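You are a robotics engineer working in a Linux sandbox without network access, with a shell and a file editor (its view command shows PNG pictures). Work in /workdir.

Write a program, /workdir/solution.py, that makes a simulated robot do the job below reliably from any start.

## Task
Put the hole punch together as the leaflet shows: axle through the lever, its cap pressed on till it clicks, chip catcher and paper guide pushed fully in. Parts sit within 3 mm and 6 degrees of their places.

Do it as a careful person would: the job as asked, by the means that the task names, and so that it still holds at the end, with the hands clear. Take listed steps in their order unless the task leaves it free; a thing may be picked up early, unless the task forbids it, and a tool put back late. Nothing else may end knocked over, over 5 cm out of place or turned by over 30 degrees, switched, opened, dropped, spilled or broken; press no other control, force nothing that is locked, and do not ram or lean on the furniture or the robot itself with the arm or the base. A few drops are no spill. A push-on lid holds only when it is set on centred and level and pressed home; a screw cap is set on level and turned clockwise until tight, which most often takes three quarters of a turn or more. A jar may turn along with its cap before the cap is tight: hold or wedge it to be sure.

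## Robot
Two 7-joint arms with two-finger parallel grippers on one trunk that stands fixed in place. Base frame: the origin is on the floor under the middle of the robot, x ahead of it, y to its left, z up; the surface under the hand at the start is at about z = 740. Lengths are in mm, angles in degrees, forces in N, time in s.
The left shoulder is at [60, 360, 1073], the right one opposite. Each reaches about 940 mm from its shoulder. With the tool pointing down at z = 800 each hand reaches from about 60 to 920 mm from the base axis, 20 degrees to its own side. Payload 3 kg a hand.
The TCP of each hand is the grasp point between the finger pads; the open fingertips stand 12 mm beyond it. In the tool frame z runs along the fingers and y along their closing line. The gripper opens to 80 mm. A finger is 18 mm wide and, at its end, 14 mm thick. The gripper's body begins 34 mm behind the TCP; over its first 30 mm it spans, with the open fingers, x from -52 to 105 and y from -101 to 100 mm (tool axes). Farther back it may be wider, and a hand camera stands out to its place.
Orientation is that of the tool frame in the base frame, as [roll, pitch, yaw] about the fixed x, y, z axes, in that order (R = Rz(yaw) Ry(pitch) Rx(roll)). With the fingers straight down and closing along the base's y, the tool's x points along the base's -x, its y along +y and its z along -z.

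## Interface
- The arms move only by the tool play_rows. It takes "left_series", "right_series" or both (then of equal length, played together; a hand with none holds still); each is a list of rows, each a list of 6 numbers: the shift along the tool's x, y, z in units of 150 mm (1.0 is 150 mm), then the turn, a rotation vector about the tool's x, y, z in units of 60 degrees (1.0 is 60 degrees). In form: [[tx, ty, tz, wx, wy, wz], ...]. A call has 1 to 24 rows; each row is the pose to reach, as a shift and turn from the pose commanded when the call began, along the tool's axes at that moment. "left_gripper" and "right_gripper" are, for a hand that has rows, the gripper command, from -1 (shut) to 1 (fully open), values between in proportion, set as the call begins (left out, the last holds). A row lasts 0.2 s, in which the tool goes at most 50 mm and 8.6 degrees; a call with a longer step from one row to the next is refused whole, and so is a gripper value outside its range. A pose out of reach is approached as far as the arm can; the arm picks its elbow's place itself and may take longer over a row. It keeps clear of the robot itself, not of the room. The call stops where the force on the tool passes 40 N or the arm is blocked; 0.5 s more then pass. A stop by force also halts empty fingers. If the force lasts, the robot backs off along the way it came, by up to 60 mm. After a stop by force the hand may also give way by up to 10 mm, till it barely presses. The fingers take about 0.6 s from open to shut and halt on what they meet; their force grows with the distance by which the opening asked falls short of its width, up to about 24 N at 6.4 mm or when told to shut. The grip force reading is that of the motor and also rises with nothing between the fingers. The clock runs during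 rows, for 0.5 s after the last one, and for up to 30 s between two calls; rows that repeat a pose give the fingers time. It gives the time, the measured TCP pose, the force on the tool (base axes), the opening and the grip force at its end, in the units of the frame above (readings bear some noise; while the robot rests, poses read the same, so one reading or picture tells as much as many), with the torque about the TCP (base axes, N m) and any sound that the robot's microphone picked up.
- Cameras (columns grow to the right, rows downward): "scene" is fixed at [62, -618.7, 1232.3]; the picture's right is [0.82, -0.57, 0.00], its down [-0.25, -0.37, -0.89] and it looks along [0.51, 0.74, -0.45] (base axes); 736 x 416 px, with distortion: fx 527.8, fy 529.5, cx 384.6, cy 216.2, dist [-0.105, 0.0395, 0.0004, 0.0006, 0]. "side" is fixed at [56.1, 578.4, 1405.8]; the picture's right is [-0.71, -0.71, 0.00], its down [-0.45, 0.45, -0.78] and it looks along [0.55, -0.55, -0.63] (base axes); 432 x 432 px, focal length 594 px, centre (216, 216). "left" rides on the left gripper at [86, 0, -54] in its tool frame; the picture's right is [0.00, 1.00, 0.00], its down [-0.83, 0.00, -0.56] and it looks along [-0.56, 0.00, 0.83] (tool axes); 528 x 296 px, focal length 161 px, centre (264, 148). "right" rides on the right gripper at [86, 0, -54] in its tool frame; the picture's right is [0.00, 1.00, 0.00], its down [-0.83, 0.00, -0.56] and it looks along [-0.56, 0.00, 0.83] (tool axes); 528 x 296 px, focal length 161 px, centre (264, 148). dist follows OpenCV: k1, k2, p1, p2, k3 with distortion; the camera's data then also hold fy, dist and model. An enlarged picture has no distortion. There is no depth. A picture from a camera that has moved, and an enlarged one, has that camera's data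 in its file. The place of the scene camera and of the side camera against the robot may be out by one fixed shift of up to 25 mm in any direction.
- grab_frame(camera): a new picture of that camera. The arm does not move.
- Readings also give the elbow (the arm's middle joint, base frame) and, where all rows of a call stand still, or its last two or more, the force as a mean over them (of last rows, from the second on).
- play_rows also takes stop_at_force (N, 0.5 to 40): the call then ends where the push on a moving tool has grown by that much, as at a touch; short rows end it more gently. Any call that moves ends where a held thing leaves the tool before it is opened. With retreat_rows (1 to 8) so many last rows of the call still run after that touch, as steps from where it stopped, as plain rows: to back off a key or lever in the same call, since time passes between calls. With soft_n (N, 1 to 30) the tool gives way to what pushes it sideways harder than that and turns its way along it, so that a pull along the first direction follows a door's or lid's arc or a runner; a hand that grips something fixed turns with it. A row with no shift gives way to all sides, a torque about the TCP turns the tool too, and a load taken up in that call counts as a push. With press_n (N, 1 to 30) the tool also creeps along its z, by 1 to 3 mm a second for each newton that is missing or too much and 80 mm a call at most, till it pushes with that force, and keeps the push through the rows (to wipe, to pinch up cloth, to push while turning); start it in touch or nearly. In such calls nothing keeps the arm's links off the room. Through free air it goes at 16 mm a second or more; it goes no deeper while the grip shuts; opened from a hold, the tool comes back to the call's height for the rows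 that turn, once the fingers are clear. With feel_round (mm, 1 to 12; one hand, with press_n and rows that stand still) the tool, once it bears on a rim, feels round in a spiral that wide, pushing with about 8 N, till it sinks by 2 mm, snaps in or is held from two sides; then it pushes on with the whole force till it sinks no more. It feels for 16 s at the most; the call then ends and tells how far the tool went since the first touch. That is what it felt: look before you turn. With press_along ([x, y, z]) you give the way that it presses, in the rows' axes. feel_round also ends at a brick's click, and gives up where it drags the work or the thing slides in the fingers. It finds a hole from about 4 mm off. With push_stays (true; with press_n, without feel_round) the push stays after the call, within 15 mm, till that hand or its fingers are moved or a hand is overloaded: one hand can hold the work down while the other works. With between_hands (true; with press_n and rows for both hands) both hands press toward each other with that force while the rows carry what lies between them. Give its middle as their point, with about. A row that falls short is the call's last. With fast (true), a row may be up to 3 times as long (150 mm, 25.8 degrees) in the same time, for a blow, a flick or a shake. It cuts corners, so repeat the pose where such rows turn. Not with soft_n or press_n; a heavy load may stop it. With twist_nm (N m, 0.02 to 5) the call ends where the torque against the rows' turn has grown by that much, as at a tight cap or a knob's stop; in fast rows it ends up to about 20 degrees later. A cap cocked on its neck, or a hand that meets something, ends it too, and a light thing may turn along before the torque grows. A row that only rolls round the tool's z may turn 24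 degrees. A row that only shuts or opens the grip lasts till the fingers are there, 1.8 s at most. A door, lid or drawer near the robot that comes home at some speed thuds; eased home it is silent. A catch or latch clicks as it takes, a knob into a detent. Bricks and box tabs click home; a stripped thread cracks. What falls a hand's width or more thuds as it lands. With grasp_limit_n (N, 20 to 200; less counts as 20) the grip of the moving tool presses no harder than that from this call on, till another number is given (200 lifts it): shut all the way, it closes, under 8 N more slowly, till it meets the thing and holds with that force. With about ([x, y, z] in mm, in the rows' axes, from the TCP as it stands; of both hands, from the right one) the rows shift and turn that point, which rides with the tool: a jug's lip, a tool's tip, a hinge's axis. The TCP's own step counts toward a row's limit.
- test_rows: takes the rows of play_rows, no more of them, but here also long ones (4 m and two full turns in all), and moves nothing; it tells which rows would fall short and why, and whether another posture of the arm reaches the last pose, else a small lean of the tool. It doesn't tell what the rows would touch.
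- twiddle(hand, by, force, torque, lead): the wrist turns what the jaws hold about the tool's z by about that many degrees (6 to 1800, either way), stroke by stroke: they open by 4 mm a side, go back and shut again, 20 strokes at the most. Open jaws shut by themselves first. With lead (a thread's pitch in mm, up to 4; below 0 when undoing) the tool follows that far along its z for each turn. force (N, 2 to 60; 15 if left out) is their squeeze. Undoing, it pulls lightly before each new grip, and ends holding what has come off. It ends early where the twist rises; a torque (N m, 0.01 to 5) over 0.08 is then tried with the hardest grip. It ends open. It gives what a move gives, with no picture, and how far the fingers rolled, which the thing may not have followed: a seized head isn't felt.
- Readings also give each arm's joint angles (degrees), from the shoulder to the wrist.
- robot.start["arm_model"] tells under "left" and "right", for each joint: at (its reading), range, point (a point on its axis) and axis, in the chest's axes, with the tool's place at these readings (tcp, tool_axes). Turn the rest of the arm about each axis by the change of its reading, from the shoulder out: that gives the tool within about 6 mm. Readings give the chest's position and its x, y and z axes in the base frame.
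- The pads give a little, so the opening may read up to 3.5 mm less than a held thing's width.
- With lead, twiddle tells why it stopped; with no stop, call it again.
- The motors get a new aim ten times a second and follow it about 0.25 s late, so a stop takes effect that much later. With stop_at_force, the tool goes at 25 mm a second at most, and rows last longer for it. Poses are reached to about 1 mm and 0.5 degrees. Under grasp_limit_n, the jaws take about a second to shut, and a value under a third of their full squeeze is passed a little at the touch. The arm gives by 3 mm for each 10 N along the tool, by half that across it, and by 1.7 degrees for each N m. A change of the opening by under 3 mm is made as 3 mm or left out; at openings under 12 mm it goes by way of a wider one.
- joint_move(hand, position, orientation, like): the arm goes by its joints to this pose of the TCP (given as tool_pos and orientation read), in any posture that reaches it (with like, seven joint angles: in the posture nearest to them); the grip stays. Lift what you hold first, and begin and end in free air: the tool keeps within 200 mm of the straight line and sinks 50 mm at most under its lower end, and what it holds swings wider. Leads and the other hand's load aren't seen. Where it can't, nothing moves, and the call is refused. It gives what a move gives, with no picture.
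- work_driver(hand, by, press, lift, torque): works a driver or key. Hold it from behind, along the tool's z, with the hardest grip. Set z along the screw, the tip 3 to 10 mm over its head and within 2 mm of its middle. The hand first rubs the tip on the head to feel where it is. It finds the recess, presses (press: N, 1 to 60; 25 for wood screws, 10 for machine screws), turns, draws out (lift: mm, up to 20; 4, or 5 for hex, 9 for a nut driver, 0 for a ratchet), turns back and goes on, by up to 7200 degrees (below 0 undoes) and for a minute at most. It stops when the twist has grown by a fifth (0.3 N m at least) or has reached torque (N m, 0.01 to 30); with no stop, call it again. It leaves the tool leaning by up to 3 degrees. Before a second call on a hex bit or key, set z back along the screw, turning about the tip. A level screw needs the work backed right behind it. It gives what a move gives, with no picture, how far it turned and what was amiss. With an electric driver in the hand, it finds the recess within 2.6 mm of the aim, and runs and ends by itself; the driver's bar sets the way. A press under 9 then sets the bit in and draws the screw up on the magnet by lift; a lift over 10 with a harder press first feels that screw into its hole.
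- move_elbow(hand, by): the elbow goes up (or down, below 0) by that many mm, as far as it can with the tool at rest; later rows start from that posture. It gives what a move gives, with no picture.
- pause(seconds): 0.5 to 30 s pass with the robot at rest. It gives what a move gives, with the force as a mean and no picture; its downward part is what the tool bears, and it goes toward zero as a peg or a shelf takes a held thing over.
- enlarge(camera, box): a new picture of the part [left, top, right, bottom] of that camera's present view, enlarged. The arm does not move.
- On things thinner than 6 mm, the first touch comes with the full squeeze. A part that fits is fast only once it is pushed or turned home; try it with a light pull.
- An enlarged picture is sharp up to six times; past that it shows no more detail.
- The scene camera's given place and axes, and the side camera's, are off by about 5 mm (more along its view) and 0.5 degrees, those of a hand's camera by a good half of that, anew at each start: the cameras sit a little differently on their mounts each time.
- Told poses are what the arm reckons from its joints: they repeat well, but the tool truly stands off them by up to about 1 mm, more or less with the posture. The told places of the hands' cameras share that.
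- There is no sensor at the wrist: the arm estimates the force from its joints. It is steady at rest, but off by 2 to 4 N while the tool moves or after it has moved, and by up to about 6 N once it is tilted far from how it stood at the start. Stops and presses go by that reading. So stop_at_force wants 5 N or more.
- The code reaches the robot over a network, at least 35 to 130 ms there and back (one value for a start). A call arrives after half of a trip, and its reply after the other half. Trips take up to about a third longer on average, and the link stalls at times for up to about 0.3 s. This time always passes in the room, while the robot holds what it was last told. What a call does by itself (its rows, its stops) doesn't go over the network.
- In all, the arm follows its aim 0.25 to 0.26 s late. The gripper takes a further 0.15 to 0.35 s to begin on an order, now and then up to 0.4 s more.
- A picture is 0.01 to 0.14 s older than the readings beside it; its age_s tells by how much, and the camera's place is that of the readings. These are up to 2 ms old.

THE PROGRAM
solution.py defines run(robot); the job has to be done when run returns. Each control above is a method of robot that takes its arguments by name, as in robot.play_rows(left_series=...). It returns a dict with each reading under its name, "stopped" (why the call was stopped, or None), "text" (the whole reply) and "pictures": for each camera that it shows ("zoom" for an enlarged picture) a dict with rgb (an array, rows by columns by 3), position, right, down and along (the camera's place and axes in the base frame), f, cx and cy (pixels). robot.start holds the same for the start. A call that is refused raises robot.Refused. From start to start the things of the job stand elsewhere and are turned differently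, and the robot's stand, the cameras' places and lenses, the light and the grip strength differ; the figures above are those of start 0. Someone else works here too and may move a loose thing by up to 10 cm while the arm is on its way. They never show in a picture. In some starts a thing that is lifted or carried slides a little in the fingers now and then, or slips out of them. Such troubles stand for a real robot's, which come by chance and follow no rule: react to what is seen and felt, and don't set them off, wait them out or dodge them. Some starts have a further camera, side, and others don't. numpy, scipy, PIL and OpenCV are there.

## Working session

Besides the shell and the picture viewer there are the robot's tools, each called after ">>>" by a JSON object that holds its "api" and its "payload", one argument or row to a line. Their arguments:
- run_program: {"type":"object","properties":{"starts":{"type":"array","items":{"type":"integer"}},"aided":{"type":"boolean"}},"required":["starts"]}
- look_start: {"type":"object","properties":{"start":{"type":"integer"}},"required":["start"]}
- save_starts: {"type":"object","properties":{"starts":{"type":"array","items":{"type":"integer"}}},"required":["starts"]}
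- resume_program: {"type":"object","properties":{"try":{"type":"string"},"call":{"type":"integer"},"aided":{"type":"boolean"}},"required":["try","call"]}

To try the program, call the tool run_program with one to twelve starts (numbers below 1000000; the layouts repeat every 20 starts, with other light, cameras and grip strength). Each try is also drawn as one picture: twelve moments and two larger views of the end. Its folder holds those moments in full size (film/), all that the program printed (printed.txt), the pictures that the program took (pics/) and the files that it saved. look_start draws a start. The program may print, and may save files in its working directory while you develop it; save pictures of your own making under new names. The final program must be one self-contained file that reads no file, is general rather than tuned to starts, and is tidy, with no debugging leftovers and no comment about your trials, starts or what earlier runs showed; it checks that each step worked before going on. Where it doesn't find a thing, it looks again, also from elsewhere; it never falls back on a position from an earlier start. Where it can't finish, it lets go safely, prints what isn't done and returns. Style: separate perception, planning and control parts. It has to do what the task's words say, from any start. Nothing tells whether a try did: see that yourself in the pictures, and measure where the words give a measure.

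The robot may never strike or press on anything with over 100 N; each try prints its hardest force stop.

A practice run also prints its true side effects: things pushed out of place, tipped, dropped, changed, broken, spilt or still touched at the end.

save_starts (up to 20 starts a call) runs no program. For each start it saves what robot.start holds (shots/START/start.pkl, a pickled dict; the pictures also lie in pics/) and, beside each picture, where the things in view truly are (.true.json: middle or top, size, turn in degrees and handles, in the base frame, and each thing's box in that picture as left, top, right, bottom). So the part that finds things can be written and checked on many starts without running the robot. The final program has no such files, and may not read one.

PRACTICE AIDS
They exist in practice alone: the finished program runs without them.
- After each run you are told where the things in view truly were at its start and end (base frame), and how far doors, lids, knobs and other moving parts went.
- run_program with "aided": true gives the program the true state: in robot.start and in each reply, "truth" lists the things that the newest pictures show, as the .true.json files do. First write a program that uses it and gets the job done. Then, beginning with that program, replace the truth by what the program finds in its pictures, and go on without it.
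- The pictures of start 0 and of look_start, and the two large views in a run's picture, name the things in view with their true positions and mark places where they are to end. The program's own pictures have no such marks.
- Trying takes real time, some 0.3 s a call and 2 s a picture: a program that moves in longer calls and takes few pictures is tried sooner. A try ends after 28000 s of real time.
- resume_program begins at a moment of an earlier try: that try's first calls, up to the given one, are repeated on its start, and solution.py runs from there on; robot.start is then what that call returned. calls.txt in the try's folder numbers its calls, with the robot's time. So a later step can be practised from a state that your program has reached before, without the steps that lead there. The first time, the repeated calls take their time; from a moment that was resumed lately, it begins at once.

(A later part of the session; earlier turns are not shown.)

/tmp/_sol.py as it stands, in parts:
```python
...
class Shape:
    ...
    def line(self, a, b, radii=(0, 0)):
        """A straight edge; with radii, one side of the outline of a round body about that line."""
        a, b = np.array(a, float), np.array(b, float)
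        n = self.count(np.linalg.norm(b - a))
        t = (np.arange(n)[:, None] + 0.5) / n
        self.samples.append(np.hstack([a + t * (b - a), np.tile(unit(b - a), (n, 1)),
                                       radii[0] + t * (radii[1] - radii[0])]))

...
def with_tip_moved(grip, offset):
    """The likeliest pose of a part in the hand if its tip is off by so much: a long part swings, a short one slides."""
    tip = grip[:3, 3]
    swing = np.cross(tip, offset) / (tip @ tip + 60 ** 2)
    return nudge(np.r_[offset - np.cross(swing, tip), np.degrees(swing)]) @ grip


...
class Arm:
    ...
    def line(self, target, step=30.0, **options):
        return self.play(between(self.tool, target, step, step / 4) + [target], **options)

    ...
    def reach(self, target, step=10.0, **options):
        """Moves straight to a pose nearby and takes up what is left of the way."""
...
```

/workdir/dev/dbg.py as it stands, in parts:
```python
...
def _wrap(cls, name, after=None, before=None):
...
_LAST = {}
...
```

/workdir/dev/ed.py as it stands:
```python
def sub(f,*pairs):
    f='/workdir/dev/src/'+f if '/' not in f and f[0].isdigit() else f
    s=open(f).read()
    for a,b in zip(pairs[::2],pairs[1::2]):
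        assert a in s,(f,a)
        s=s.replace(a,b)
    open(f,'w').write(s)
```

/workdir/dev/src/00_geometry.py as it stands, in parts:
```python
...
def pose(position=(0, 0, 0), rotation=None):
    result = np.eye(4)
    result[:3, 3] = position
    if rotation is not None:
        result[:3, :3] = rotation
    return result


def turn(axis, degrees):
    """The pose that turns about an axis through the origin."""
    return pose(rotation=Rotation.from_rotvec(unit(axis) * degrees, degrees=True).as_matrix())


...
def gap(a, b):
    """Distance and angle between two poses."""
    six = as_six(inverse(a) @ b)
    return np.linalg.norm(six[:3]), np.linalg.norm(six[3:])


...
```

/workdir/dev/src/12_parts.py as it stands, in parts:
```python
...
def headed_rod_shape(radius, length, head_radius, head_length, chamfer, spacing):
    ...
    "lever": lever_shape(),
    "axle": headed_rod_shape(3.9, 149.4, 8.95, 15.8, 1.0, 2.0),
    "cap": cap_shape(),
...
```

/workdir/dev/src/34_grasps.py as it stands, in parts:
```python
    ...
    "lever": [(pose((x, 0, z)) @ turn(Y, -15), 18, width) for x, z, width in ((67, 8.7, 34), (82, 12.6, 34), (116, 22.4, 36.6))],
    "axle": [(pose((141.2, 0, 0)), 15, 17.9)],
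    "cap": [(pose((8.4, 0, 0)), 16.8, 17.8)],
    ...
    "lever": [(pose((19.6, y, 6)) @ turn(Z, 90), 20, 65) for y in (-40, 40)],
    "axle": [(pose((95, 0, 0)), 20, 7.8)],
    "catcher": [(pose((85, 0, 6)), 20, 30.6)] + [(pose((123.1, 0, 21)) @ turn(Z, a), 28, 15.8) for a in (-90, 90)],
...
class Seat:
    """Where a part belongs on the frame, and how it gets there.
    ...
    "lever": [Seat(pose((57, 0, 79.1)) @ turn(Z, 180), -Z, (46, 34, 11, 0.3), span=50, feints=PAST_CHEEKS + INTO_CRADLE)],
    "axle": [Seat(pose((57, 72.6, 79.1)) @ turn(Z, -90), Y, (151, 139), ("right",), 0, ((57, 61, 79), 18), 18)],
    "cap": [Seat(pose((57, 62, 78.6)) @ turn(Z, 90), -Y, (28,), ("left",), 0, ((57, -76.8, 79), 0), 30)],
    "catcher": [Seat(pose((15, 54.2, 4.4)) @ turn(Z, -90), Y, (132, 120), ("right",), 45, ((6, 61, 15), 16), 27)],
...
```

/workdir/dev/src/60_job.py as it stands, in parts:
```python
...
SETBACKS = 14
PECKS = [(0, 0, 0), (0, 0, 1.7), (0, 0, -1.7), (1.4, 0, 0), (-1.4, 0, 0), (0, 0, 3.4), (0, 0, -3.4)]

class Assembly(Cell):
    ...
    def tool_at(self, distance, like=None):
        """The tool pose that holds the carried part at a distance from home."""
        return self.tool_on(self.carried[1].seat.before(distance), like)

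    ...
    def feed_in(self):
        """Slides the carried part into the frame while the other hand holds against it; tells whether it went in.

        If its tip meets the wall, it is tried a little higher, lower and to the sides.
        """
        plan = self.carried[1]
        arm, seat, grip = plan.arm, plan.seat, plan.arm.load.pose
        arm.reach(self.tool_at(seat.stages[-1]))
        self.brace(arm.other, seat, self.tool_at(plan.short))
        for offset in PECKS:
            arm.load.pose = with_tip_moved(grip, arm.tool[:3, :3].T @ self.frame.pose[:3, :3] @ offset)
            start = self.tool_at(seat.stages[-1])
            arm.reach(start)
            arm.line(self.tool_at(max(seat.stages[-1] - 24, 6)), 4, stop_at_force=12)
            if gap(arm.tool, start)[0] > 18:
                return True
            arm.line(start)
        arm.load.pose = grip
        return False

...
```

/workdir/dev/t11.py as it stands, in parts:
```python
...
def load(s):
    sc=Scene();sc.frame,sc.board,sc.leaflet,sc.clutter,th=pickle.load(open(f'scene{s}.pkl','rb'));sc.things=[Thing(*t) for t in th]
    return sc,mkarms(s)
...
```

```bash
cd /workdir/dev; cat src/50_cell.py; cat src/22_scene.py; cat dbg.py; cat mk.py rs.py build.py; cat tf
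```

```text
# ======================================================================================================================
# Control: both arms at the table
# ======================================================================================================================

def cube(centres, half):
    """The corners of a box round each of the points."""
    return (np.reshape(centres, (-1, 1, 3)) + half * np.array(list(itertools.product((-1, 1), repeat=3)))).reshape(-1, 3)


class Cell:
    """The two arms and what is known of the table; moves among the things and looks at them."""

    def __init__(self, robot):
        self.arms = left, right = Arm(robot, "left"), Arm(robot, "right")
        left.other, right.other = right, left
        self.scene = Scene()

    def travel(self, arm, target, terrain=None, tolerance=6):
        """Takes a hand to a pose, over whatever is in the way; failing that, from a fresh start at its home."""
        terrain = terrain or Terrain(self.scene)
        arm.withdraw()
        for attempt in range(2):
            if attempt:
                self.park(arm, terrain)
            poses = plan_route(arm, terrain, target)
            if poses:
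                self.follow(arm, poses)
                if max(gap(arm.tool, target)) < tolerance:
                    return
        arm.shunned.append(target)
        raise Setback("the arm does not get there")

    @staticmethod
    def follow(arm, poses, **options):
        arm.station = object()
        stopped = arm.play(poses + poses[-1:] * 2, **options)
        if stopped:
            raise Setback(f"a move was stopped: {stopped}")
        arm.raise_elbow()

    def park(self, arm, terrain=None, yielding=False):
        """Takes a hand home; the other one makes way first if it must and is free to."""
        arm.withdraw()
        for attempt in range(4):
            if gap(arm.tool, arm.home)[0] < 10:
                break
            terrain, other = terrain or Terrain(self.scene), arm.other
            poses = plan_route(arm, terrain, arm.home)
            if poses is None and not (yielding or other.load or other.way_out is not None):
                self.park(other, terrain, True)
                poses = plan_route(arm, terrain, arm.home)
            if poses and attempt < 2:
                self.follow(arm, poses)
            else:
                poses = attempt < 2 and plan_route(arm, terrain, arm.home, 5)
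                if not poses:
                    arm.shift(max(950 - arm.tool[2, 3], 0) * Z, stop_at_force=12)
                self.follow(arm, poses or joint_route(arm, arm.parked, arm.home), stop_at_force=12)
        if gap(arm.tool, arm.home)[0] > 100:
            raise Setback("the arm does not get home")
        if np.abs(arm.angles - arm.parked).max() > 40:
            arm.straighten()

    def nearer_arm(self, point):
        """The arm on the point's side, with the other one out of its way."""
        arm = self.arms[0 if point[1] > 0.6 * self.scene.board[1, 3] else 1]
        self.park(arm.other)
        return arm

    def picture(self, arm, points):
        return arm.view(arm.enlargement(*arm.framing(points)), self.scene.solids())

    def viewpoints(self, arm, terrain, focus, subjects, distance, eyes=(), way=np.zeros(3)):
        """Tool poses from which a camera sees the subjects well, at the distance or farther off; the best first."""
        other = arm.other
        _, joints, _ = other.kinematics.forward(other.angles[None])
        forearm = Shape()
        forearm.round(joints[0, 3], joints[0, 4], 65, edges=False)
        blockers = self.scene.solids() + other.solids() + [(SHAPES["camera"], other.tool), (forearm.finish(), np.eye(4))]
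        tools = plan_views(arm, terrain, focus, subjects, blockers, eyes, way, distance + np.array([0, 55, 120]))
        if not len(tools):
            raise Setback("there is no place to look from")
        return tools

    def face(self, arm, terrain, tools):
        """Takes a hand near enough to the first of the viewpoints that it can get to."""
        arm.withdraw()
        for tool in tools[:6]:
            poses = plan_route(arm, terrain, tool)
            if poses:
                self.follow(arm, poses)
                distance, angle = gap(arm.tool, tool)
                if distance < 40 and angle < 20:
                    return
                self.park(arm, terrain)
        self.travel(arm, tools[0], terrain, 40)

    def tour(self, arm, focus, subjects, distance, eyes=(), way=np.zeros(3)):
        """Stops at two viewpoints on different sides of the subjects, the better one last."""
        terrain = Terrain(self.scene)
        best = self.viewpoints(arm, terrain, focus, subjects, distance, eyes, way)
        second = self.viewpoints(arm, terrain, focus, subjects, distance, [*eyes, apply(best[0], MOUNT[:3, 3])], way)
        for tools in (second, best):
            self.face(arm, terrain, tools)
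            yield

    def two_views(self, arm, focus, subjects, zone, distance, eyes=()):
        return [self.picture(arm, zone) for _ in self.tour(arm, focus, subjects, distance, eyes)][::-1]

    def get_bearings(self):
        """Calibrates the cameras and finds the frame roughly."""
        for arm in self.arms:
            arm.shift(max(1100 - arm.tool[2, 3], 0) * Z)
            self.follow(arm, between(arm.tool, hand_pose((560, arm.side * 260, 1130), 0, -21)))
            arm.calibrate()
        for x in (560, 400, 700):
            for arm in self.arms:
                self.follow(arm, between(arm.tool, hand_pose((x, arm.side * 260, 1130), 0, -21)))
            spot = blue_spot([arm.wide_view() for arm in self.arms], TABLE_HEIGHT + BOARD_THICKNESS)
            if spot is not None:
                return spot
        raise Setback("the frame is not to be seen")

    def survey(self):
        """Finds the frame and all loose parts from above, and the first time also what stands about them."""
        scene, first = self.scene, self.scene.board is None
        centre = self.get_bearings() - 50 * X if first else scene.board[:3, 3] - 20 * X
        for arm in sorted(self.arms, key=lambda arm: arm.side * (arm.tool[1, 3] - centre[1])):
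            target = hand_pose(centre + (0, arm.side * 170, 380), 0, -21)
            if first:
                self.follow(arm, between(arm.tool, target))
            else:
                self.travel(arm, target, tolerance=20)
            arm.jaws(80)
        wides = [arm.wide_view() for arm in self.arms]
        views = [arm.view(arm.mosaic((37, 100, 163))) for arm in self.arms]
        frame = find_frame(scene, views, blue_spot(wides, centre[2]))
        if frame is None:
            raise Setback("the frame is not to be seen")
        if first:
            scene.board, scene.first_frame = find_board(views, frame), frame
            scene.leaflet, scene.clutter = find_leaflet(scene, wides), find_clutter(scene, wides)
        scene.move_frame(frame)
        find_parts(scene, views)

    def search_at(self, spot, kind):
        """Looks for a kind of part round a spot, from close by."""
        arm, terrain = self.nearer_arm(spot), Terrain(self.scene)
        try:
            self.face(arm, terrain, self.viewpoints(arm, terrain, spot, [(SHAPES["patch"], pose(spot), np.inf)], 250))
        except Setback:
            return
        view = arm.view(arm.mosaic((94, 157)), self.scene.solids())
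        add_parts(self.scene, kind, [top_view(self.scene, view, spot - 150, spot + 150, spot[2] + 6)], 0.25)

    def inspect(self, thing):
        """Looks at a loose part from two sides; tells whether it is there, and corrects its pose."""
        zone = cube(apply(thing.pose, thing.shape.corners), 10)
        subjects = [(thing.shape, thing.pose, np.inf)]
        views = self.two_views(self.nearer_arm(thing.middle), thing.middle, subjects, zone, 155 + thing.shape.extent)
        found = recognise(self.scene, thing, views)
        thing.pose, thing.share = self.scene.snap(thing.kind, found.pose), found.share
        return found.share > (0.16 if thing.kind == "cap" else 0.25) and self.scene.has_room_for(thing)

    def confirm(self, kind):
        """A loose part of this kind that a close look bears out, if there is one."""
        for thing in self.scene.loose(kind):
            if self.inspect(thing):
                return thing
            self.scene.dismiss(thing)
        return None


# ======================================================================================================================
# Perception: what is known of the scene
# ======================================================================================================================

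KIT = {"lever": 1, "catcher": 1, "guide": 1, "axle": 1, "pin": 2, "cap": 1, "spring": 2}
KIT_ORDER = {kind: rank for rank, kind in enumerate(KIT)}
ROUND = ("spring", "pin", "axle", "cap")
SMALL = ("spring", "pin", "cap")
BALANCE = {"lever": 30, "catcher": 85, "guide": 85, "axle": 93, "pin": 35, "cap": 9, "spring": 10}
UPRIGHT = turn(Y, -90)
TABLE_HEIGHT = 740.0


class Thing:
    """A part of the kit; once it is fitted, it has a `seat` on the frame and is `short` of home by so much."""

    def __init__(self, kind, place):
        self.kind, self.pose, self.shape = kind, place, SHAPES[kind]
        self.evidence = self.share = self.short = 0.0
        self.seat, self.clicked = None, False

    @property
    def middle(self):
        return apply(self.pose, self.shape.middle)

    def overlaps(self, other):
        return any(np.mean(a.shape.distance(apply(inverse(a.pose) @ b.pose, b.shape.skin())) < 2.5) > 0.3
                   for a, b in ((self, other), (other, self)))


def levelled(kind, place):
    """A round part's pose, spun about its axis so that its y is horizontal."""
    if kind not in ROUND:
        return place
    side, top = across(place[:3, 0])
    return pose(place[:3, 3], np.column_stack([place[:3, 0], side, top]))


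def end_for_end(kind, place):
    return place @ pose(2 * SHAPES[kind].middle[0] * X) @ turn(Z, 180)


def flattened(place, height):
    """The pose of something that stands flat at a height."""
    return pose((*place[:2, 3], height)) @ turn(Z, np.degrees(np.arctan2(place[1, 0], place[0, 0])))


class Scene:
    """The board, the frame, the parts and the things that stand about them."""

    def __init__(self):
        self.board = self.frame = self.first_frame = self.leaflet = None
        self.clutter = self.bumps = np.zeros((0, 3))
        self.things, self.mistakes = [], []

    @property
    def table(self):
        return self.board[2, 3] - BOARD_THICKNESS

    def move_frame(self, place):
        self.frame = flattened(place, self.board[2, 3])
        for thing in self.things:
            if thing.seat is not None:
                thing.pose = self.frame @ thing.seat.before(thing.short)

    def loose(self, kind):
        return [thing for thing in self.things if thing.kind == kind and thing.seat is None]

    def fitted(self, kind):
        return [thing for thing in self.things if thing.kind == kind and thing.seat is not None]

    def free_seats(self, kind):
        return [seat for seat in SEATS[kind] if not any(thing.seat is seat for thing in self.things)]

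    def dismiss(self, thing):
        """Forgets a part that is not there, and keeps it from being found again."""
        self.things.remove(thing)
        self.mistakes.append(thing)

    def forgive(self):
        """Forgets the finds that were dismissed and the places at which the fingers met something."""
        self.mistakes, self.bumps = [], self.bumps[:0]

    def solids(self, without=()):
        """Shapes and poses of what stands on the board."""
        parts = [(thing.shape, thing.pose) for thing in self.things if thing not in without]
        return [(SHAPES["frame"], self.frame)] + parts + [(SHAPES["bushings"], self.board)]

    def surroundings(self):
        return [(SHAPES["board"], self.board)] + [(SHAPES["leaflet"], self.leaflet)] * (self.leaflet is not None)

    def has_room_for(self, thing):
        """Whether a loose part at its pose would be outside the frame and the larger parts."""
        skin = apply(thing.pose, thing.shape.skin())
        small = [other for other in self.things if other is thing or KIT_ORDER[other.kind] > KIT_ORDER[thing.kind]]
        return all(np.mean(shape.distance(apply(inverse(place), skin)) < -1.5) < 0.15
                   for shape, place in self.solids(small)[:-1])

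    def ground(self, points, inset=0.0):
        """The height of the table, board or frame under each point."""
        heights = [SHAPES[kind].heights(apply(inverse(place), points), inset) + place[2, 3]
                   for kind, place in (("board", self.board), ("frame", self.frame))]
        return np.maximum(np.max(heights, axis=0), self.table)

    def settle(self, kind, place, tipping=24):
        """The pose in which a part comes to rest if it is let down from this one and may tip by so much."""
        balance, axis = apply(place, BALANCE[kind] * X), across(place[:3, 0])[0]
        pitches = np.unique(np.linspace(-tipping, tipping, 25))
        poses = [shifted(turn(axis, pitch) @ shifted(place, -balance), balance) for pitch in pitches]
        points = np.array([apply(p, np.vstack([SHAPES[kind].corners, SHAPES[kind].skin(7.0)])) for p in poses])
        hover = (points[..., 2] - self.ground(points.reshape(-1, 3), 1.5).reshape(len(poses), -1)).min(axis=1)
        return shifted(poses[hover.argmax()], -hover.max() * Z)

    def snap(self, kind, place):
        """A round part's pose, put right where it is nearly upright or nearly at rest on the ground."""
        if kind not in ROUND:
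            return place
        middle, upright = SHAPES[kind].middle, abs(place[2, 0]) > 0.95
        if upright:
            place = pose(apply(place, middle)) @ turn(Y, -90 * np.sign(place[2, 0])) @ pose(-middle)
        settled = self.settle(kind, levelled(kind, place), 0 if upright else 6 if kind in SMALL else 2.4)
        return settled if np.linalg.norm(apply(settled, middle) - apply(place, middle)) < 3.5 else place

# ---- development tracing
import time, pickle, traceback, os
np.set_printoptions(precision=2, suppress=True, linewidth=200)
_T0 = time.time(); _N = [0]; _LOG = []
_F = open('trace.txt', 'w')
def _say(*a): print('[%d|%.0f]' % (_N[0], time.time() - _T0), *a, flush=True, file=_F)
def _desc(T):
    l, y = lean_and_yaw(T); z = T[:3, 2]
    return '%s lean%.0f@%.0f yaw%.0f' % (np.round(T[:3, 3]).astype(int), np.linalg.norm(l), np.degrees(np.arctan2(z[1], z[0])), y)
def _wrap(cls, name, after=None, before=None):
    f = getattr(cls, name) if cls else globals()[name]
    def g(*a, **k):
        b = before(*a, **k) if before else None
        r = f(*a, **k)
        if after: after(r, b, *a, **k)
        return r
    if cls: setattr(cls, name, g)
    else: globals()[name] = g
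def _draw(views, bodies, name):
    ims = []
    for v in views:
        im = np.clip(v.rgb[:, :, ::-1] * min(2.0, 120 / v.rgb.mean()), 0, 255).astype(np.uint8).copy()
        for b in bodies:
            s = Sighting(v, b.shape, b.carrier(v) @ b.pose, 0.3)
            for p, o, w in zip(s.pixels, s.offsets, s.strengths):
                cv2.circle(im, (int(p[0] * 8), int(p[1] * 8)), 7, (0, 255, 0) if abs(o) < 1.3 and w > 0.1 else (255, 0, 255), -1, cv2.LINE_AA, 3)
        ims.append(cv2.resize(im, (528, 296))[::-1, ::-1])
    cols = min(3, len(ims)); ims += [0 * ims[0]] * (-len(ims) % cols)
    cv2.imwrite('d%03d_%s.jpg' % (_N[0], name), np.vstack([np.hstack(ims[i:i + cols]) for i in range(0, len(ims), cols)]), [1, 90])
_KIND = {id(s): k for k, s in SHAPES.items()}
def _pack(v):
    return dict(rgb=np.clip(v.rgb, 0, 255).astype(np.uint8), f=v.focal, cx=v.centre[0] + .5, cy=v.centre[1] + .5, camera=v.camera, tools=v.tools, station=id(v.station),
                blockers=[(_KIND.get(id(s)) or 2 * np.abs(s.corners[:, 1]).min(), p) for s, p in v.blockers])
_KEEP = []
def _keep(kind, views, **k):
    _KEEP.extend(v.station for v in views)
    pickle.dump(dict(views=[_pack(v) for v in views], **k), open('v%03d_%s.pkl' % (_N[0], kind), 'wb'))
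def _scene(sc): return (sc.frame, sc.board, sc.leaflet, sc.clutter, [(t.kind, t.pose, t.seat is not None) for t in sc.things])
def _gap(arm):
    a, r = arm.kinematics.balls(arm.angles); b, q = arm.other.kinematics.balls(arm.other.angles)
    return round((np.linalg.norm(a[0][:, None] - b[0], axis=2) - r[:, None] - q).min())
def _post(arm): return 'q%s d%s gap %s' % (np.round(arm.angles).astype(int), np.round(arm.angles - arm.kinematics.postures(arm.tool[None])[0][0]).astype(int)[[2, 4, 6]], _gap(arm))
def _call(r, b, arm, control, **k):
    _N[0] += 1
    snd = [l for l in arm.reply['text'].split('\n') if 'heard' in l.lower() or 'short' in l.lower() or 'reach' in l.lower()]
    r = r and r[:18]
    if r or snd or 'stop_at_force' in k and k['stop_at_force'] > 10 :
        _say('  call', arm.hand, {a: v for a, v in k.items() if 'series' not in a}, 'stopped:', r, snd, arm.tool[:3, 3], 'F', arm.force, 'Fo', arm.other.force, 'w', arm.opening)
    odd = [l for l in arm.reply['text'].split('\n') if l and not l.startswith(('stops so far', 'left_', 'right_', 't:', 'chest', 'left joints', 'right joints')) and l not in snd]
    if odd and not r: _say('   text', str(odd)[:200])
    if any('reach' in l for l in snd): _say('   angles', arm.angles, arm.other.angles, 'gap', _gap(arm))
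_wrap(Arm, 'call', _call)
def _count(*a, **k): _N[0] += 1
_wrap(Arm, 'enlargement', _count); _wrap(Arm, 'wide_view', _count)
_wrap(Arm, 'calibrate', lambda r, b, a: _say('mount', a.hand, as_six(inverse(MOUNT) @ a.mount)))
_wrap(Arm, 'reach', lambda r, b, a, t, *x, **k: max(gap(a.tool, t)) > 0.6 and _say('  reach left', as_six(inverse(t) @ a.tool), 'F', a.force))
_wrap(Arm, 'jaws', lambda r, b, a, o: o == 0 and _say('  shut', a.hand, a.opening, a.reply[a.hand + '_finger_force']))
_wrap(Cell, 'survey', lambda r, b, c: _say('survey', as_six(c.scene.frame), ' '.join('%s%s %.2f' % (t.kind, np.round(t.middle).astype(int), t.share) for t in c.scene.things if t.seat is None)))
_LAST = {}
_wrap(None, 'refine', lambda r, b, v, bodies, *a, **k: _LAST.update(views=r, bodies=bodies, raw=v))
def _inspect(r, b, c, t):
    _say('inspect', t.kind, r, t.middle, 'axis', t.pose[:3, 0], 'share %.2f' % t.share)
    _draw(_LAST['raw'], [Body(t.shape, t.pose, None)], 'inspect_' + t.kind); _keep('inspect', _LAST['raw'], part=t.kind, before=b, after=t.pose, scene=_scene(c.scene))
_wrap(Cell, 'inspect', _inspect, lambda c, t: t.pose)
def _plan(p, b, sc, arms, t, seats):
    pickle.dump((_scene(sc), t.kind, t.pose), open('p%03d_plan.pkl' % _N[0], 'wb'))
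    _say('plan', t.kind, p and '%s %.1f %s -> %s g%s %s' % (p.arm.hand, p.cost, _desc(p.origin @ p.grasp), 'PINCH w%.1f' % p.width if p.goal is None else _desc(p.goal @ p.grasp), p.grasp[:3, 3], 'short %.0f' % p.short if p.seat else 'STAGING'))
_wrap(None, 'plan_transfer', _plan)
def _share(r, b, body, views):
    k = _KIND[id(body.shape)]
    if views is not _LAST['views'] or body.hand: return
    _say('  share', k, '%.2f %.0f' % (r[0] / r[1], r[0]), as_six(body.pose) if not body.hand else 'in hand %s' % np.r_[body.pose[:3, 3], body.pose[:3, 0]])
    if k != 'frame': _draw(views, _LAST['bodies'], k + ('%d' % round(10 * body.spreads[0]) if body.hand else ''))
_wrap(Body, 'support', _share)
def _posed(c, arm, views):
    vs = c.sightings if c.sightings[0] is c.last_sight else [c.last_sight] + [copy.copy(v) for v in views[1:]]
    if vs is not c.sightings:
        for v in vs[1:]: v.camera = c.watcher
    _draw(vs, [c.frame, arm.load], _KIND[id(arm.load.shape)])
    return '%.2f' % arm.load.share(vs)
def _premeasure(c, arm, views, again=False):
    _keep('measure', views, last=_pack(c.last_sight), frame=c.frame.pose, watcher=c.watcher, again=again, load=arm.load.pose, part=_KIND[id(arm.load.shape)], hand=arm.hand, trusted=id(arm.station), scene=_scene(c.scene))
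    return c.frame.pose, arm.load.pose
_wrap(Assembly, 'measure', lambda r, b, c, arm, views, **k: _say('measure dframe', as_six(inverse(b[0]) @ c.frame.pose), 'dload', as_six(arm.load.pose @ inverse(b[1])), 'part', (inverse(c.frame.pose) @ arm.tool @ arm.load.pose)[:3, [3, 0]].T.ravel(), _posed(c, arm, views)), _premeasure)
_wrap(Cell, 'two_views', lambda r, b, c, *a: _LAST.update(two=r))
_examine0 = Assembly.examine
def _examine(c, t, *a):
    seat, sc, p = t.seat, _scene(c.scene), t.pose
    try: _examine0(c, t, *a)
    finally:
        _say('examine', t.kind, 'short %.1f share %.2f' % (t.short, t.share), as_six(inverse(c.frame.pose @ seat.pose) @ t.pose))
        _keep('examine', _LAST['two'], part=t.kind, before=p, after=t.pose, frame=c.frame.pose, scene=sc, seat=seat.pose)
Assembly.examine = _examine
def _searched(r, b, c, spot, kind):
    _say('search_at', spot, [(t.middle, round(t.share, 2), round(t.evidence)) for t in c.scene.loose(kind)])
_wrap(Cell, 'search_at', _searched)
SETBACKS = 5
_wrap(Cell, 'face', lambda r, b, c, arm, *a, **k: _say('  face', arm.hand, _desc(arm.tool), _post(arm)))
_wrap(Assembly, 'touch', lambda r, b, c, arm, *a, **k: _say('  touch', arm.hand, _desc(arm.tool), arm.force, _post(arm)))
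_wrap(Body, 'has_slid', lambda r, b, *a: _say('  slid', r))
Cell.follow = staticmethod((lambda f: lambda arm, poses, **k: (f(arm, poses, **k), max(gap(arm.tool, poses[-1])) > 2.5 and _say('  MISS', arm.hand, as_six(inverse(poses[-1]) @ arm.tool), arm.force, _post(arm)))[0])(Cell.follow))
_wrap(Assembly, 'line_up', lambda r, b, c: r or _say('  NOT IN'))
_wrap(Arm, 'raise_elbow', lambda r, b, arm: b is not arm.angles and _say('  elbow', arm.hand, b.round(), _post(arm)), lambda arm: arm.angles)
_wrap(Arm, 'straighten', None, lambda arm: _say('  straighten', arm.hand, _post(arm)))
_wrap(None, 'plan_route', lambda r, b, arm, te, t, *a: r is None and _say('  NOROUTE', arm.hand, _desc(arm.tool), '->', _desc(t), _post(arm)))
_wrap(None, 'add_parts', None, lambda sc, kind, tops, *a: (len(a) < 2 or kind == 'lever') and _keep('search' if len(a) < 2 else 'survey', [t.view for t in tops], part=kind, scene=_scene(sc), level=tops[0].level, low=tops[0].points[0, 0]))
_wrap(Setback, '__init__', lambda r, b, e, *a: _say('SETBACK', *a))
_wrap(Assembly, 'make_room', lambda r, b, c, t: _say('make_room', as_six(c.scene.frame)))
def _checkpoint(r, b, c, t):
    pickle.dump(dict(scene=_scene(c.scene), mounts=[a.mount for a in c.arms], start=_LAST['start']), open('c%03d_%s.pkl' % (_N[0], t.kind), 'wb'))
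_wrap(Assembly, 'secure', _checkpoint)
def _restore(r, b, c, robot):
    _LAST['start'] = {k: robot.start[k] for k in ('arm_model', 'chest position', 'chest axes')}
    if '_CHECK' in globals():
        sc = c.scene; sc.frame, sc.board, sc.leaflet, sc.clutter, th = _CHECK['scene']; sc.first_frame = sc.frame
        for k, p, s in th:
            x = Thing(k, p); sc.things.append(x)
            if s: x.seat = min(SEATS[k], key=lambda q: np.linalg.norm((sc.frame @ q.pose)[:3, 3] - p[:3, 3]))
        for a, m in zip(c.arms, _CHECK['mounts']): a.mount = m
        _N[0] = _CHECK['call']
        if _CHECK.get('quick'):
            w = c.work
            def work():
                c.work = w
                for _ in range(3 * len(c.missing())):
                    if c.missing(): c.fit(c.missing()[0])
                c.clear_hands()
            c.work = work
_wrap(Assembly, '__init__', _restore)
_run = run
def run(robot):
    _say('cwd', os.getcwd(), robot.start['left_tool_pos'])
    if '_setup' in globals(): _setup(robot)
    if '_CHECK' in globals(): robot.start.update(_CHECK['start'])
    try: _run(robot)
    except Exception: _say(traceback.format_exc()[-900:])
_wrap(None, 'with_tip_moved', lambda r, b, g, o: np.any(o) and _say('  PECK', o))
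def _fed(r, b, c):
    _say('  fed', r, (inverse(c.frame.pose) @ c.carried[1].arm.tool @ c.carried[1].arm.load.pose)[:3, 3])
_wrap(Assembly, 'feed_in', _fed)
# python3 mk.py 'START:code' ...  -> builds the debug solution with per-start setup code
import sys,pickle,build
L=['def _setup(robot):','    global STEPS, SETBACKS','    p = np.array(robot.start["left_tool_pos"])']
for a in sys.argv[1:]:
    s,code=a.split(':',1)
    p=pickle.load(open(f'../shots/{s}/start.pkl','rb'))['left_tool_pos']
    L.append(f'    if np.abs(p - {list(p)}).max() < 1.5: {code}')
open('/tmp/setup.py','w').write('\n'.join(L)+'\n')
open('../solution.py','w').write(build.text(['dbg.py','/tmp/setup.py']))
# python3 rs.py RUN CHECKPOINT [code] -> debug solution that resumes from a checkpoint; prints the call to resume at
import sys,pickle,build,glob,base64,zlib
run=glob.glob('/workdir/runs/'+sys.argv[1])[0]
f=glob.glob(run+'/c'+sys.argv[2]+'*.pkl')[0];c=pickle.load(open(f,'rb'));n=int(sys.argv[2])
calls=[l.split() for l in open(run+'/calls.txt')]
c['call']=max(int(l[0]) for l in calls if l[0].isdigit() and int(l[0])<=n and l[3] in('play_rows','joint_move'));c['quick']=True
open('/tmp/setup.py','w').write('import base64,zlib\n_CHECK=pickle.loads(zlib.decompress(base64.b64decode(%r)))\n'%base64.b64encode(zlib.compress(pickle.dumps(c)))+'\n'.join(sys.argv[3:])+'\n')
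open('../solution.py','w').write(build.text(['dbg.py','/tmp/setup.py']));print('resume',run.split('/')[-1],'at',c['call'])
import sys,glob,os
D=os.path.dirname(os.path.abspath(__file__))
def text(extra=(),skip=()):
    t=''.join(open(f).read() for f in sorted(glob.glob(D+'/src/*.py')) if not any(k in f for k in skip))
    return t+''.join('\n'+open(f).read() for f in extra)
if __name__=='__main__':
    open(D+'/../solution.py','w').write(text(sys.argv[1:]))
#!/bin/bash
# tf RUN [from] [to] : filtered trace
grep -v "face\|slid\|]   share \|reach left\|'by': 300\|   angles\|  elbow\|mount" /workdir/runs/$1*/trace.txt | awk -F'[[|]' -v a=${2:-0} -v b=${3:-99999} '$2+0>=a && $2+0<=b || $2==""' | sed 's/  */ /g; s/\[ /[/g; s/ \]/]/g' | cut -c1-${W:-190}
```

```bash
cd /workdir/dev; cp -r src src_bak11; grep -n "RESTS" -A6 src/24_search.py | head -40; cat ed.py; cat t52.py
```

```text
12:RESTS = {"axle": pose((104.5, -101.3, 18.3)) @ turn(Z, -90), "cap": pose((-21, -263, 13.9)) @ turn(Z, 90)}
13-
14-
15-class TopView:
16-    """A view laid out flat on a horizontal plane, with x along its columns and y along its rows."""
17-
18-    def __init__(self, view, low, high, level, cell=1.0):
--
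245:    likely = [*likely, scene.board @ RESTS[kind]] if kind in RESTS else likely
246-    for top, place in itertools.product(tops, likely if wanted else ()):
247-        found.append(appraise([top.view], kind, slide_onto(top.view, kind, place, 4)[0]))
248-        found[-1].evidence *= 1.5
249-    for roll in ROLLS.get(kind, (0,)) if wanted else ():
250-        if not (roll and found and max(found, key=EVIDENCE).share > 0.35):
251-            found += [identify(scene, kind, [top.view], *guess, RADII.get(kind, 18))
def sub(f,*pairs):
    f='/workdir/dev/src/'+f if '/' not in f and f[0].isdigit() else f
    s=open(f).read()
    for a,b in zip(pairs[::2],pairs[1::2]):
        assert a in s,(f,a)
        s=s.replace(a,b)
    open(f,'w').write(s)
# replay first measures with the snapped prior; tip against the pose that went in
from t48 import *
import types,time
def replay(d,n,prior):
    kind=d['part'];c=Assembly.__new__(Assembly);load=Body(SHAPES[kind],prior,IN_HAND,d['hand']);c.sightings=[]
    vs=mkviews(d['views']);sc=mkscene(d['scene']);c.scene=sc;c.frame=Body(SHAPES['frame'],d['frame'],None)
    for v in vs:
        v.blockers=[(s,p) for s,p in v.blockers if not any(s is q and np.allclose(p,r) for q,r in sc.solids())]+sc.solids()
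        if v.station==d['trusted']: v.station=d['trusted']
    arm=types.SimpleNamespace(load=load,station=d['trusted'])
    c.carried=(Thing(kind,np.eye(4)),types.SimpleNamespace(contact=np.array([apply(inverse(d['load']),np.zeros(3))])))
    c.last_sight=mkviews([d['last']])[0];c.watcher=None
    slid=load.has_slid(c.last_sight,vs[0])
    try: c.measure(arm,vs,False)
    except Setback as e: print('SETBACK',e)
    return c,load,slid
if __name__=='__main__':
  for run,g in grasps(sys.argv[2] if len(sys.argv)>2 else '02[3-6]*',sys.argv[1].split(',')):
    n,last=g[-1];n0,d=g[0];kind=d['part'];sc=mkscene(d['scene'])
    tool=d['last']['tools'][d['hand']];pr=inverse(tool)@sc.snap(kind,tool@d['load'])
    c,load,slid=replay(d,n0,pr);ref=tip(last,last['load'])
    ok=len(g)>2 and last['again'] and g[-2][1]['again']
    print(run[-3:],n0,kind[:3],'in ' if ok else 'OUT','slid' if slid else '    ','prior',(tip(last,pr)-ref).round(1),'was',(tip(last,g[min(1,len(g)-1)][1]['load'])-ref).round(1),'now',(tip(last,load.pose)-ref).round(1),'d',as_six(load.pose@inverse(pr)).round(1),'%.2f'%load.share(c.sightings),flush=True)
```

```bash
cd /workdir/dev; W=200 ./tf 029 384 520 | head -90; echo ......; W=200 ./tf 030 384 470 | head -60
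```

```text
[384|694] MISS left [1.06 -0.98 2.36 0.1 -0.3 -0.39] [1.1 0.3 -1.9] q[20 -26 -25 137 -17 81 -22] d[-26 -10 10] gap 580
[389|707] inspect axle True [755.83 -41.37 765.69] axis [-0.01 -1. -0.] share 0.37
[389|708] plan axle right 1.3 [755 -116 773] lean11@90 yaw90 -> [738 60 834] lean11@90 yaw90 g[149.2 0. 7.] short 0
[397|722] shut right 17.0 38.8
[407|746] measure dframe [-0.8 0.95 0.62 0.12 0.06 0.38] dload [2.47 -0.42 -2.27 -1.03 0.42 0.17] part [57.78 -82.55 78.94 -0.01 -1. 0.01] 0.29
[415|757] measure dframe [0.31 0.24 -0.12 -0. -0. -0.25] dload [-0. 0. -0. -0. -0. -0.] part [56.98 -66.19 79.55 0. -1. -0.] 0.40
[424|777] touch left [737 213 834] lean30@-90 yaw-89 [2.2 0.4 -1.3] q[-20 48 32 96 12 40 -96] d[21 -22 12] gap 216
[428|785] call right {'stop_at_force': 12} stopped: None [] [738.8 -50.7 832.1] F [0. -1.5 0.6] Fo [2.1 0.5 -1.2] w 17.0
[428|785] fed True [57.45 -42.48 79.16]
[429|796] call right {'stop_at_force': 17} stopped: None [] [737.7 58.6 832.8] F [-0.8 -1.7 0.6] Fo [2.2 0.5 -0.6] w 17.0
[430|809] call right {'stop_at_force': 18} stopped: stopped in row 20 [] [738.8 62.8 833.2] F [-1.4 -0.6 0.9] Fo [2.3 1.1 -0.4] w 17.0
[439|832] examine axle short -0.2 share 0.39 [-0.2 0. -0. 0. 0. 0.]
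[443|842] inspect cap True [628.56 -118.54 761.28] axis [0.01 1. 0.] share 0.39
[443|842] plan cap left 0.9 [629 -115 769] lean0@90 yaw-90 -> [737 211 835] lean0@-89 yaw-89 g[12.4 0. 8.] short 0
[453|862] shut left 16.7 38.6
[458|881] MISS right [1.7 -0.09 2.12 -0.2 0.4 0.] [-1.7 -0.9 1.4] q[6 35 35 96 -13 30 -19] d[26 -27 17] gap 69
[463|891] measure dframe [-0.57 -0.65 0.68 -0.06 0.08 0.03] dload [1. -0.02 -1.62 0.02 -0.03 -0.13] part [56.64 91.23 79.25 -0. 1. -0.] 0.27
[467|898] shut right 0.0 30.0
[471|906] touch right [739 46 834] lean30@91 yaw91 [0.4 -1.8 1.8] q[-1 65 41 72 -12 40 -66] d[27 -36 17] gap 103
[475|913] call left {'stop_at_force': 12} stopped: None [] [737.4 216.5 832.8] F [0.1 -0.1 0.7] Fo [0.2 -1.7 1.2] w 16.7
[475|913] fed True [57.56 68.44 78.57]
[476|915] call left {'stop_at_force': 17} stopped: None [] [736.4 216.1 832.4] F [0.1 -0.7 0.4] Fo [0.4 -1.8 1.3] w 16.7
[477|929] call left {'stop_at_force': 30} stopped: stopped in row 24 ['heard: snap'] [737.8 210.9 833.] F [0.1 0.3 1.2] Fo [0.2 -2.8 0.8] w 16.7
[486|958] examine cap short 0.1 share 0.49 [0.12 0. 0. 0. 0. 0.]
[492|975] inspect catcher True [465.56 92.77 752.9] axis [0.06 -1. 0.02] share 0.39
[492|977] plan catcher right 1.3 [469 35 758] lean2@-39 yaw94 -> [698 22 768] lean0@91 yaw91 g[123. 0. 16.] short 45
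[501|996] shut right 30.6 38.9
[511|1029] measure dframe [0.36 0.43 0.99 -0.05 -0.02 0.1] dload [-1.19 -0.03 0.88 -0.68 -1.3 -0.03] part [13.84 -76.53 5.55 0. -1. -0.03] 0.38
[520|1046] measure dframe [0.2 -0.32 0.39 -0.02 -0.01 -0.05] dload [-0. 0. 0. 0. 0. -0.] part [14.37 -65.68 3.37 0. -1. 0.] 0.36
......
[389|10] inspect axle True [755.66 -41.38 765.7] axis [-0. -1. -0.] share 0.37
[389|11] plan axle right 1.3 [755 -116 773] lean11@90 yaw90 -> [738 60 834] lean11@90 yaw90 g[149.2 0. 7.] short 0
[397|18] shut right 16.8 39.2
[407|34] measure dframe [-1.02 0.96 0.7 0.08 0.07 0.41] dload [2.06 -0.03 -2.01 0.52 1.39 -0.52] part [57.17 -82.56 76.7 -0. -1. 0.03] 0.33
[416|43] measure dframe [-0.16 -0. 0.01 -0.02 0. -0.16] dload [-0. -0. -0. 0. -0. 0.] part [57.4 -65.86 78.3 -0. -1. 0.01] 0.38
[416|43] PECK [0.73 0.03 3.32]
[425|54] touch left [736 212 834] lean30@-90 yaw-89 [1.8 0.8 -0.8] q[-19 47 31 96 12 40 -96] d[21 -21 12] gap 217
[429|58] call right {'stop_at_force': 12} stopped: stopped in row 6 ( [] [738.6 -66.7 833.5] F [-0.2 -0.4 -1.] Fo [1.1 0.5 0.1] w 16.8
[430|59] PECK [-0.4 -0.01 -1.65]
[434|65] call right {'stop_at_force': 12} stopped: stopped in row 6 ( [] [738.9 -64.9 833.2] F [0. -1. 0.4] Fo [1.7 1.9 -0.4] w 16.8
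[435|67] PECK [0.39 0.01 1.66]
[439|75] call right {'stop_at_force': 12} stopped: stopped in row 7 ( [] [739.6 -64.6 833.7] F [0.8 -2.9 -0.7] Fo [1.8 0.2 -0.3] w 16.8
[440|76] PECK [-0. -1.4 0.01]
[444|80] call right {'stop_at_force': 12} stopped: stopped in row 7 ( [] [738.2 -63.3 832.9] F [-1.7 -0.6 0.2] Fo [2. 1.6 -0.9] w 16.8
[445|81] PECK [-0.01 1.4 -0.]
[449|89] call right {'stop_at_force': 12} stopped: stopped in row 7 ( [] [739.2 -61.6 833.5] F [-1.9 -2.2 1.4] Fo [1.8 1. -1.5] w 16.8
[450|90] PECK [-0.81 -0.02 -3.3]
[454|97] call right {'stop_at_force': 12} stopped: stopped in row 7 ( [] [738.2 -60.8 833.2] F [0.1 -0.4 0.] Fo [2.1 0.4 -1.1] w 16.8
[455|98] PECK [0.74 0.02 3.32]
[459|103] call right {'stop_at_force': 12} stopped: None [] [739.1 -56.1 833.5] F [0.1 -11.6 0.] Fo [-0.6 3.8 -0.1] w 17.0
[459|103] fed True [58.17 -47.11 78.38]
[460|110] call right {'stop_at_force': 17} stopped: None [] [740. 57.5 838.2] F [2.5 -10.5 4.6] Fo [0.6 -0.7 -0.8] w 17.0
[461|117] call right {'stop_at_force': 18} stopped: stopped in row 23 [] [739.5 65.1 835.8] F [-1.6 -3.2 2.] Fo [0.8 0.9 -1.1] w 17.0
```

```bash
cd /workdir/dev; cat > /tmp/e.py <<'EOF'
from ed import sub
sub('12_parts.py','headed_rod_shape(3.9, 149.4, 8.95, 15.8, 1.0, 2.0)','headed_rod_shape(3.85, 147.4, 8.9, 15.0, 1.0, 2.0)')
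sub('34_grasps.py','(pose((141.2, 0, 0)), 15, 17.9)','(pose((139.7, 0, 0)), 14, 17.8)','(pose((95, 0, 0)), 20, 7.8)','(pose((94, 0, 0)), 20, 7.7)',
 'Seat(pose((57, 72.6, 79.1)) @ turn(Z, -90), Y, (151, 139), ("right",), 0, ((57, 61, 79), 18), 18)','Seat(pose((57, 71.4, 79.1)) @ turn(Z, -90), Y, (150, 138), ("right",), 0, ((57, 61, 79), 18), 18)',
 '((57, -76.8, 79), 0)','((57, -76, 79), 0)')
sub('22_scene.py','"axle": 93','"axle": 92')
sub('24_search.py','(104.5, -101.3, 18.3)','(104.5, -102.3, 18.3)')
sub('60_job.py','PECKS = [(0, 0, 0), (0, 0, 1.7), (0, 0, -1.7), (1.4, 0, 0), (-1.4, 0, 0), (0, 0, 3.4), (0, 0, -3.4)]',
 'PECKS = [(0, 0, 0), (0, 0, 2.6), (0, 0, -2.6), (2.6, 0, 0), (-2.6, 0, 0)]',
'''        arm, seat, grip = plan.arm, plan.seat, plan.arm.load.pose
        arm.reach(self.tool_at(seat.stages[-1]))''','''        arm, seat, grip = plan.arm, plan.seat, plan.arm.load.pose
        force = 6 if self.carried[0].kind == "axle" else 12
        arm.reach(self.tool_at(seat.stages[-1]))''',
'''            arm.line(self.tool_at(max(seat.stages[-1] - 24, 6)), 4, stop_at_force=12)
            if gap(arm.tool, start)[0] > 18:
                return True''','''            stopped = arm.line(self.tool_at(seat.stages[-1] - 22), 1, stop_at_force=force)
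            if not stopped or gap(arm.tool, start)[0] > 19:
                return True''')
EOF
python3 /tmp/e.py; grep -n "def between" -A14 src/00_geometry.py; ls /workdir/runs | tail -5; cat /tmp/setup.py | cut -c1-200 | tail -12
```

```text
102:def between(start, end, step=40.0, degrees=7.5):
103-    """Poses along the straight way from start (left out) to end."""
104-    six = as_six(inverse(start) @ end)
105-    count = max(1, int(np.ceil(max(np.linalg.norm(six[:3]) / step, np.linalg.norm(six[3:]) / degrees))))
106-    return [start @ nudge(six * i / count) for i in range(1, count + 1)]
107-
026_start158
027_start146
028_start146
029_start146
030_start146
import base64,zlib
_CHECK=pickle.loads(zlib.decompress(base64.b64decode(b'eJzNnX18XFW571tpbUERxAqIIm9HQWRoFWIRGycHGQet0ygQW15CKO2QlNtpa5tpQBjSMm99yRBfZiyiY+FAzOFiGuA2pxxkmAody4sxqA0RPaG8DVVgCMgJlXsYc6dZe+1n/561nso9n3s/5

def _bias(c):
    th,p=c.carried;a=p.arm;o={"axle":(0,0,-3.4),"catcher":(0,0,5.0),"guide":(0,0,-3.5),"cap":(0,0,0)}[th.kind]
    if th.kind not in _LAST:
        _LAST[th.kind]=1;a.load.pose=with_tip_moved(a.load.pose,a.tool[:3,:3].T@o)
_wrap(Assembly,"feed_in",None,_bias)
Traceback (most recent call last):
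  File "/tmp/e.py", line 1, in <module>
    from ed import sub
ModuleNotFoundError: No module named 'ed'
```

```bash
cd /workdir/dev; export OMP_NUM_THREADS=1 OPENBLAS_NUM_THREADS=1; PYTHONPATH=. python3 /tmp/e.py && cat > /tmp/bias.txt <<'EOF'
def _bias(c):
    th,p=c.carried;a=p.arm;o={"axle":(0,0,-4.2),"catcher":(0,0,4.0),"guide":(3.8,0,0),"cap":(0,0,0)}[th.kind]
    if th.kind not in _LAST:
        _LAST[th.kind]=1;a.load.pose=with_tip_moved(a.load.pose,a.tool[:3,:3].T@o)
_wrap(Assembly,"feed_in",None,_bias)
EOF
sed -i "s/'stop_at_force' in k and k\['stop_at_force'\] > 10 :/'stop_at_force' in k and k['stop_at_force'] not in (8, 10):/" dbg.py
python3 rs.py 026_start146 384 "$(cat /tmp/bias.txt)"
```

```text
resume 026_start146 at 383
```

>>> {"api": "resume_program", "payload": {
  "try": "026_start146",
  "call": 383
}}

```text
start 146: the program ran to its end; ended at 1374 s after 328 calls; force stops 0; side effects: none; picture: runs/031_start146/film.png
truly, at the start (base frame, mm): return spring middle [797.0, 128.0, 747.0], turned 92.0 degrees; punch pin middle [515.0, 218.0, 751.0], turned 161.0 degrees; return spring middle [509.0, 153.0, 750.0], turned -175.0 degrees; punch pin middle [545.0, -154.0, 752.0], turned 129.0 degrees; punch lever middle [710.0, 337.0, 771.0], turned -180.0 degrees; lever axle middle [754.0, -41.0, 766.0], turned -180.0 degrees; chip catcher middle [465.0, 92.0, 753.0], turned -86.0 degrees; paper guide middle [522.0, 388.0, 762.0], turned -151.0 degrees; axle cap middle [629.0, -119.0, 761.0], turned 146.0 degrees; punch frame middle [680.0, 135.0, 795.0], turned -90.0 degrees; punch kit board middle [650.0, 135.0, 754.0], turned -90.0 degrees; teal t-shirt middle [612.0, 577.0, 784.0], its own corners (two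 of the hem, then the upper outer ends) [[620.0, 483.0, 743.0], [594.0, 587.0, 742.0], [741.0, 497.0, 752.0], [553.0, 508.0, 741.0]], the middle of its top edge [644.0, 687.0, 744.0], 12% lying open
truly, at the end (base frame, mm): return spring middle [696.0, 175.0, 803.0], turned 5.0 degrees; punch pin middle [699.0, 95.0, 798.0], turned 126.0 degrees; return spring middle [699.0, 95.0, 803.0], turned -154.0 degrees; punch lever middle [676.0, 134.0, 837.0], turned -88.0 degrees; lever axle middle [739.0, 134.0, 826.0], turned -178.0 degrees; chip catcher middle [698.0, 124.0, 765.0], turned -88.0 degrees; paper guide middle [638.0, 175.0, 766.0], turned -89.0 degrees; axle cap middle [736.0, 208.0, 826.0], turned -178.0 degrees; teal t-shirt middle [612.0, 577.0, 783.0], its own corners (two of the hem, then the upper outer ends) [[620.0, 483.0, 743.0], [594.0, 587.0, 742.0], [741.0, 497.0, 752.0], [553.0, 508.0, 741.0]], the middle of its top edge [644.0, 687.0, 744.0], 12% lying open
```

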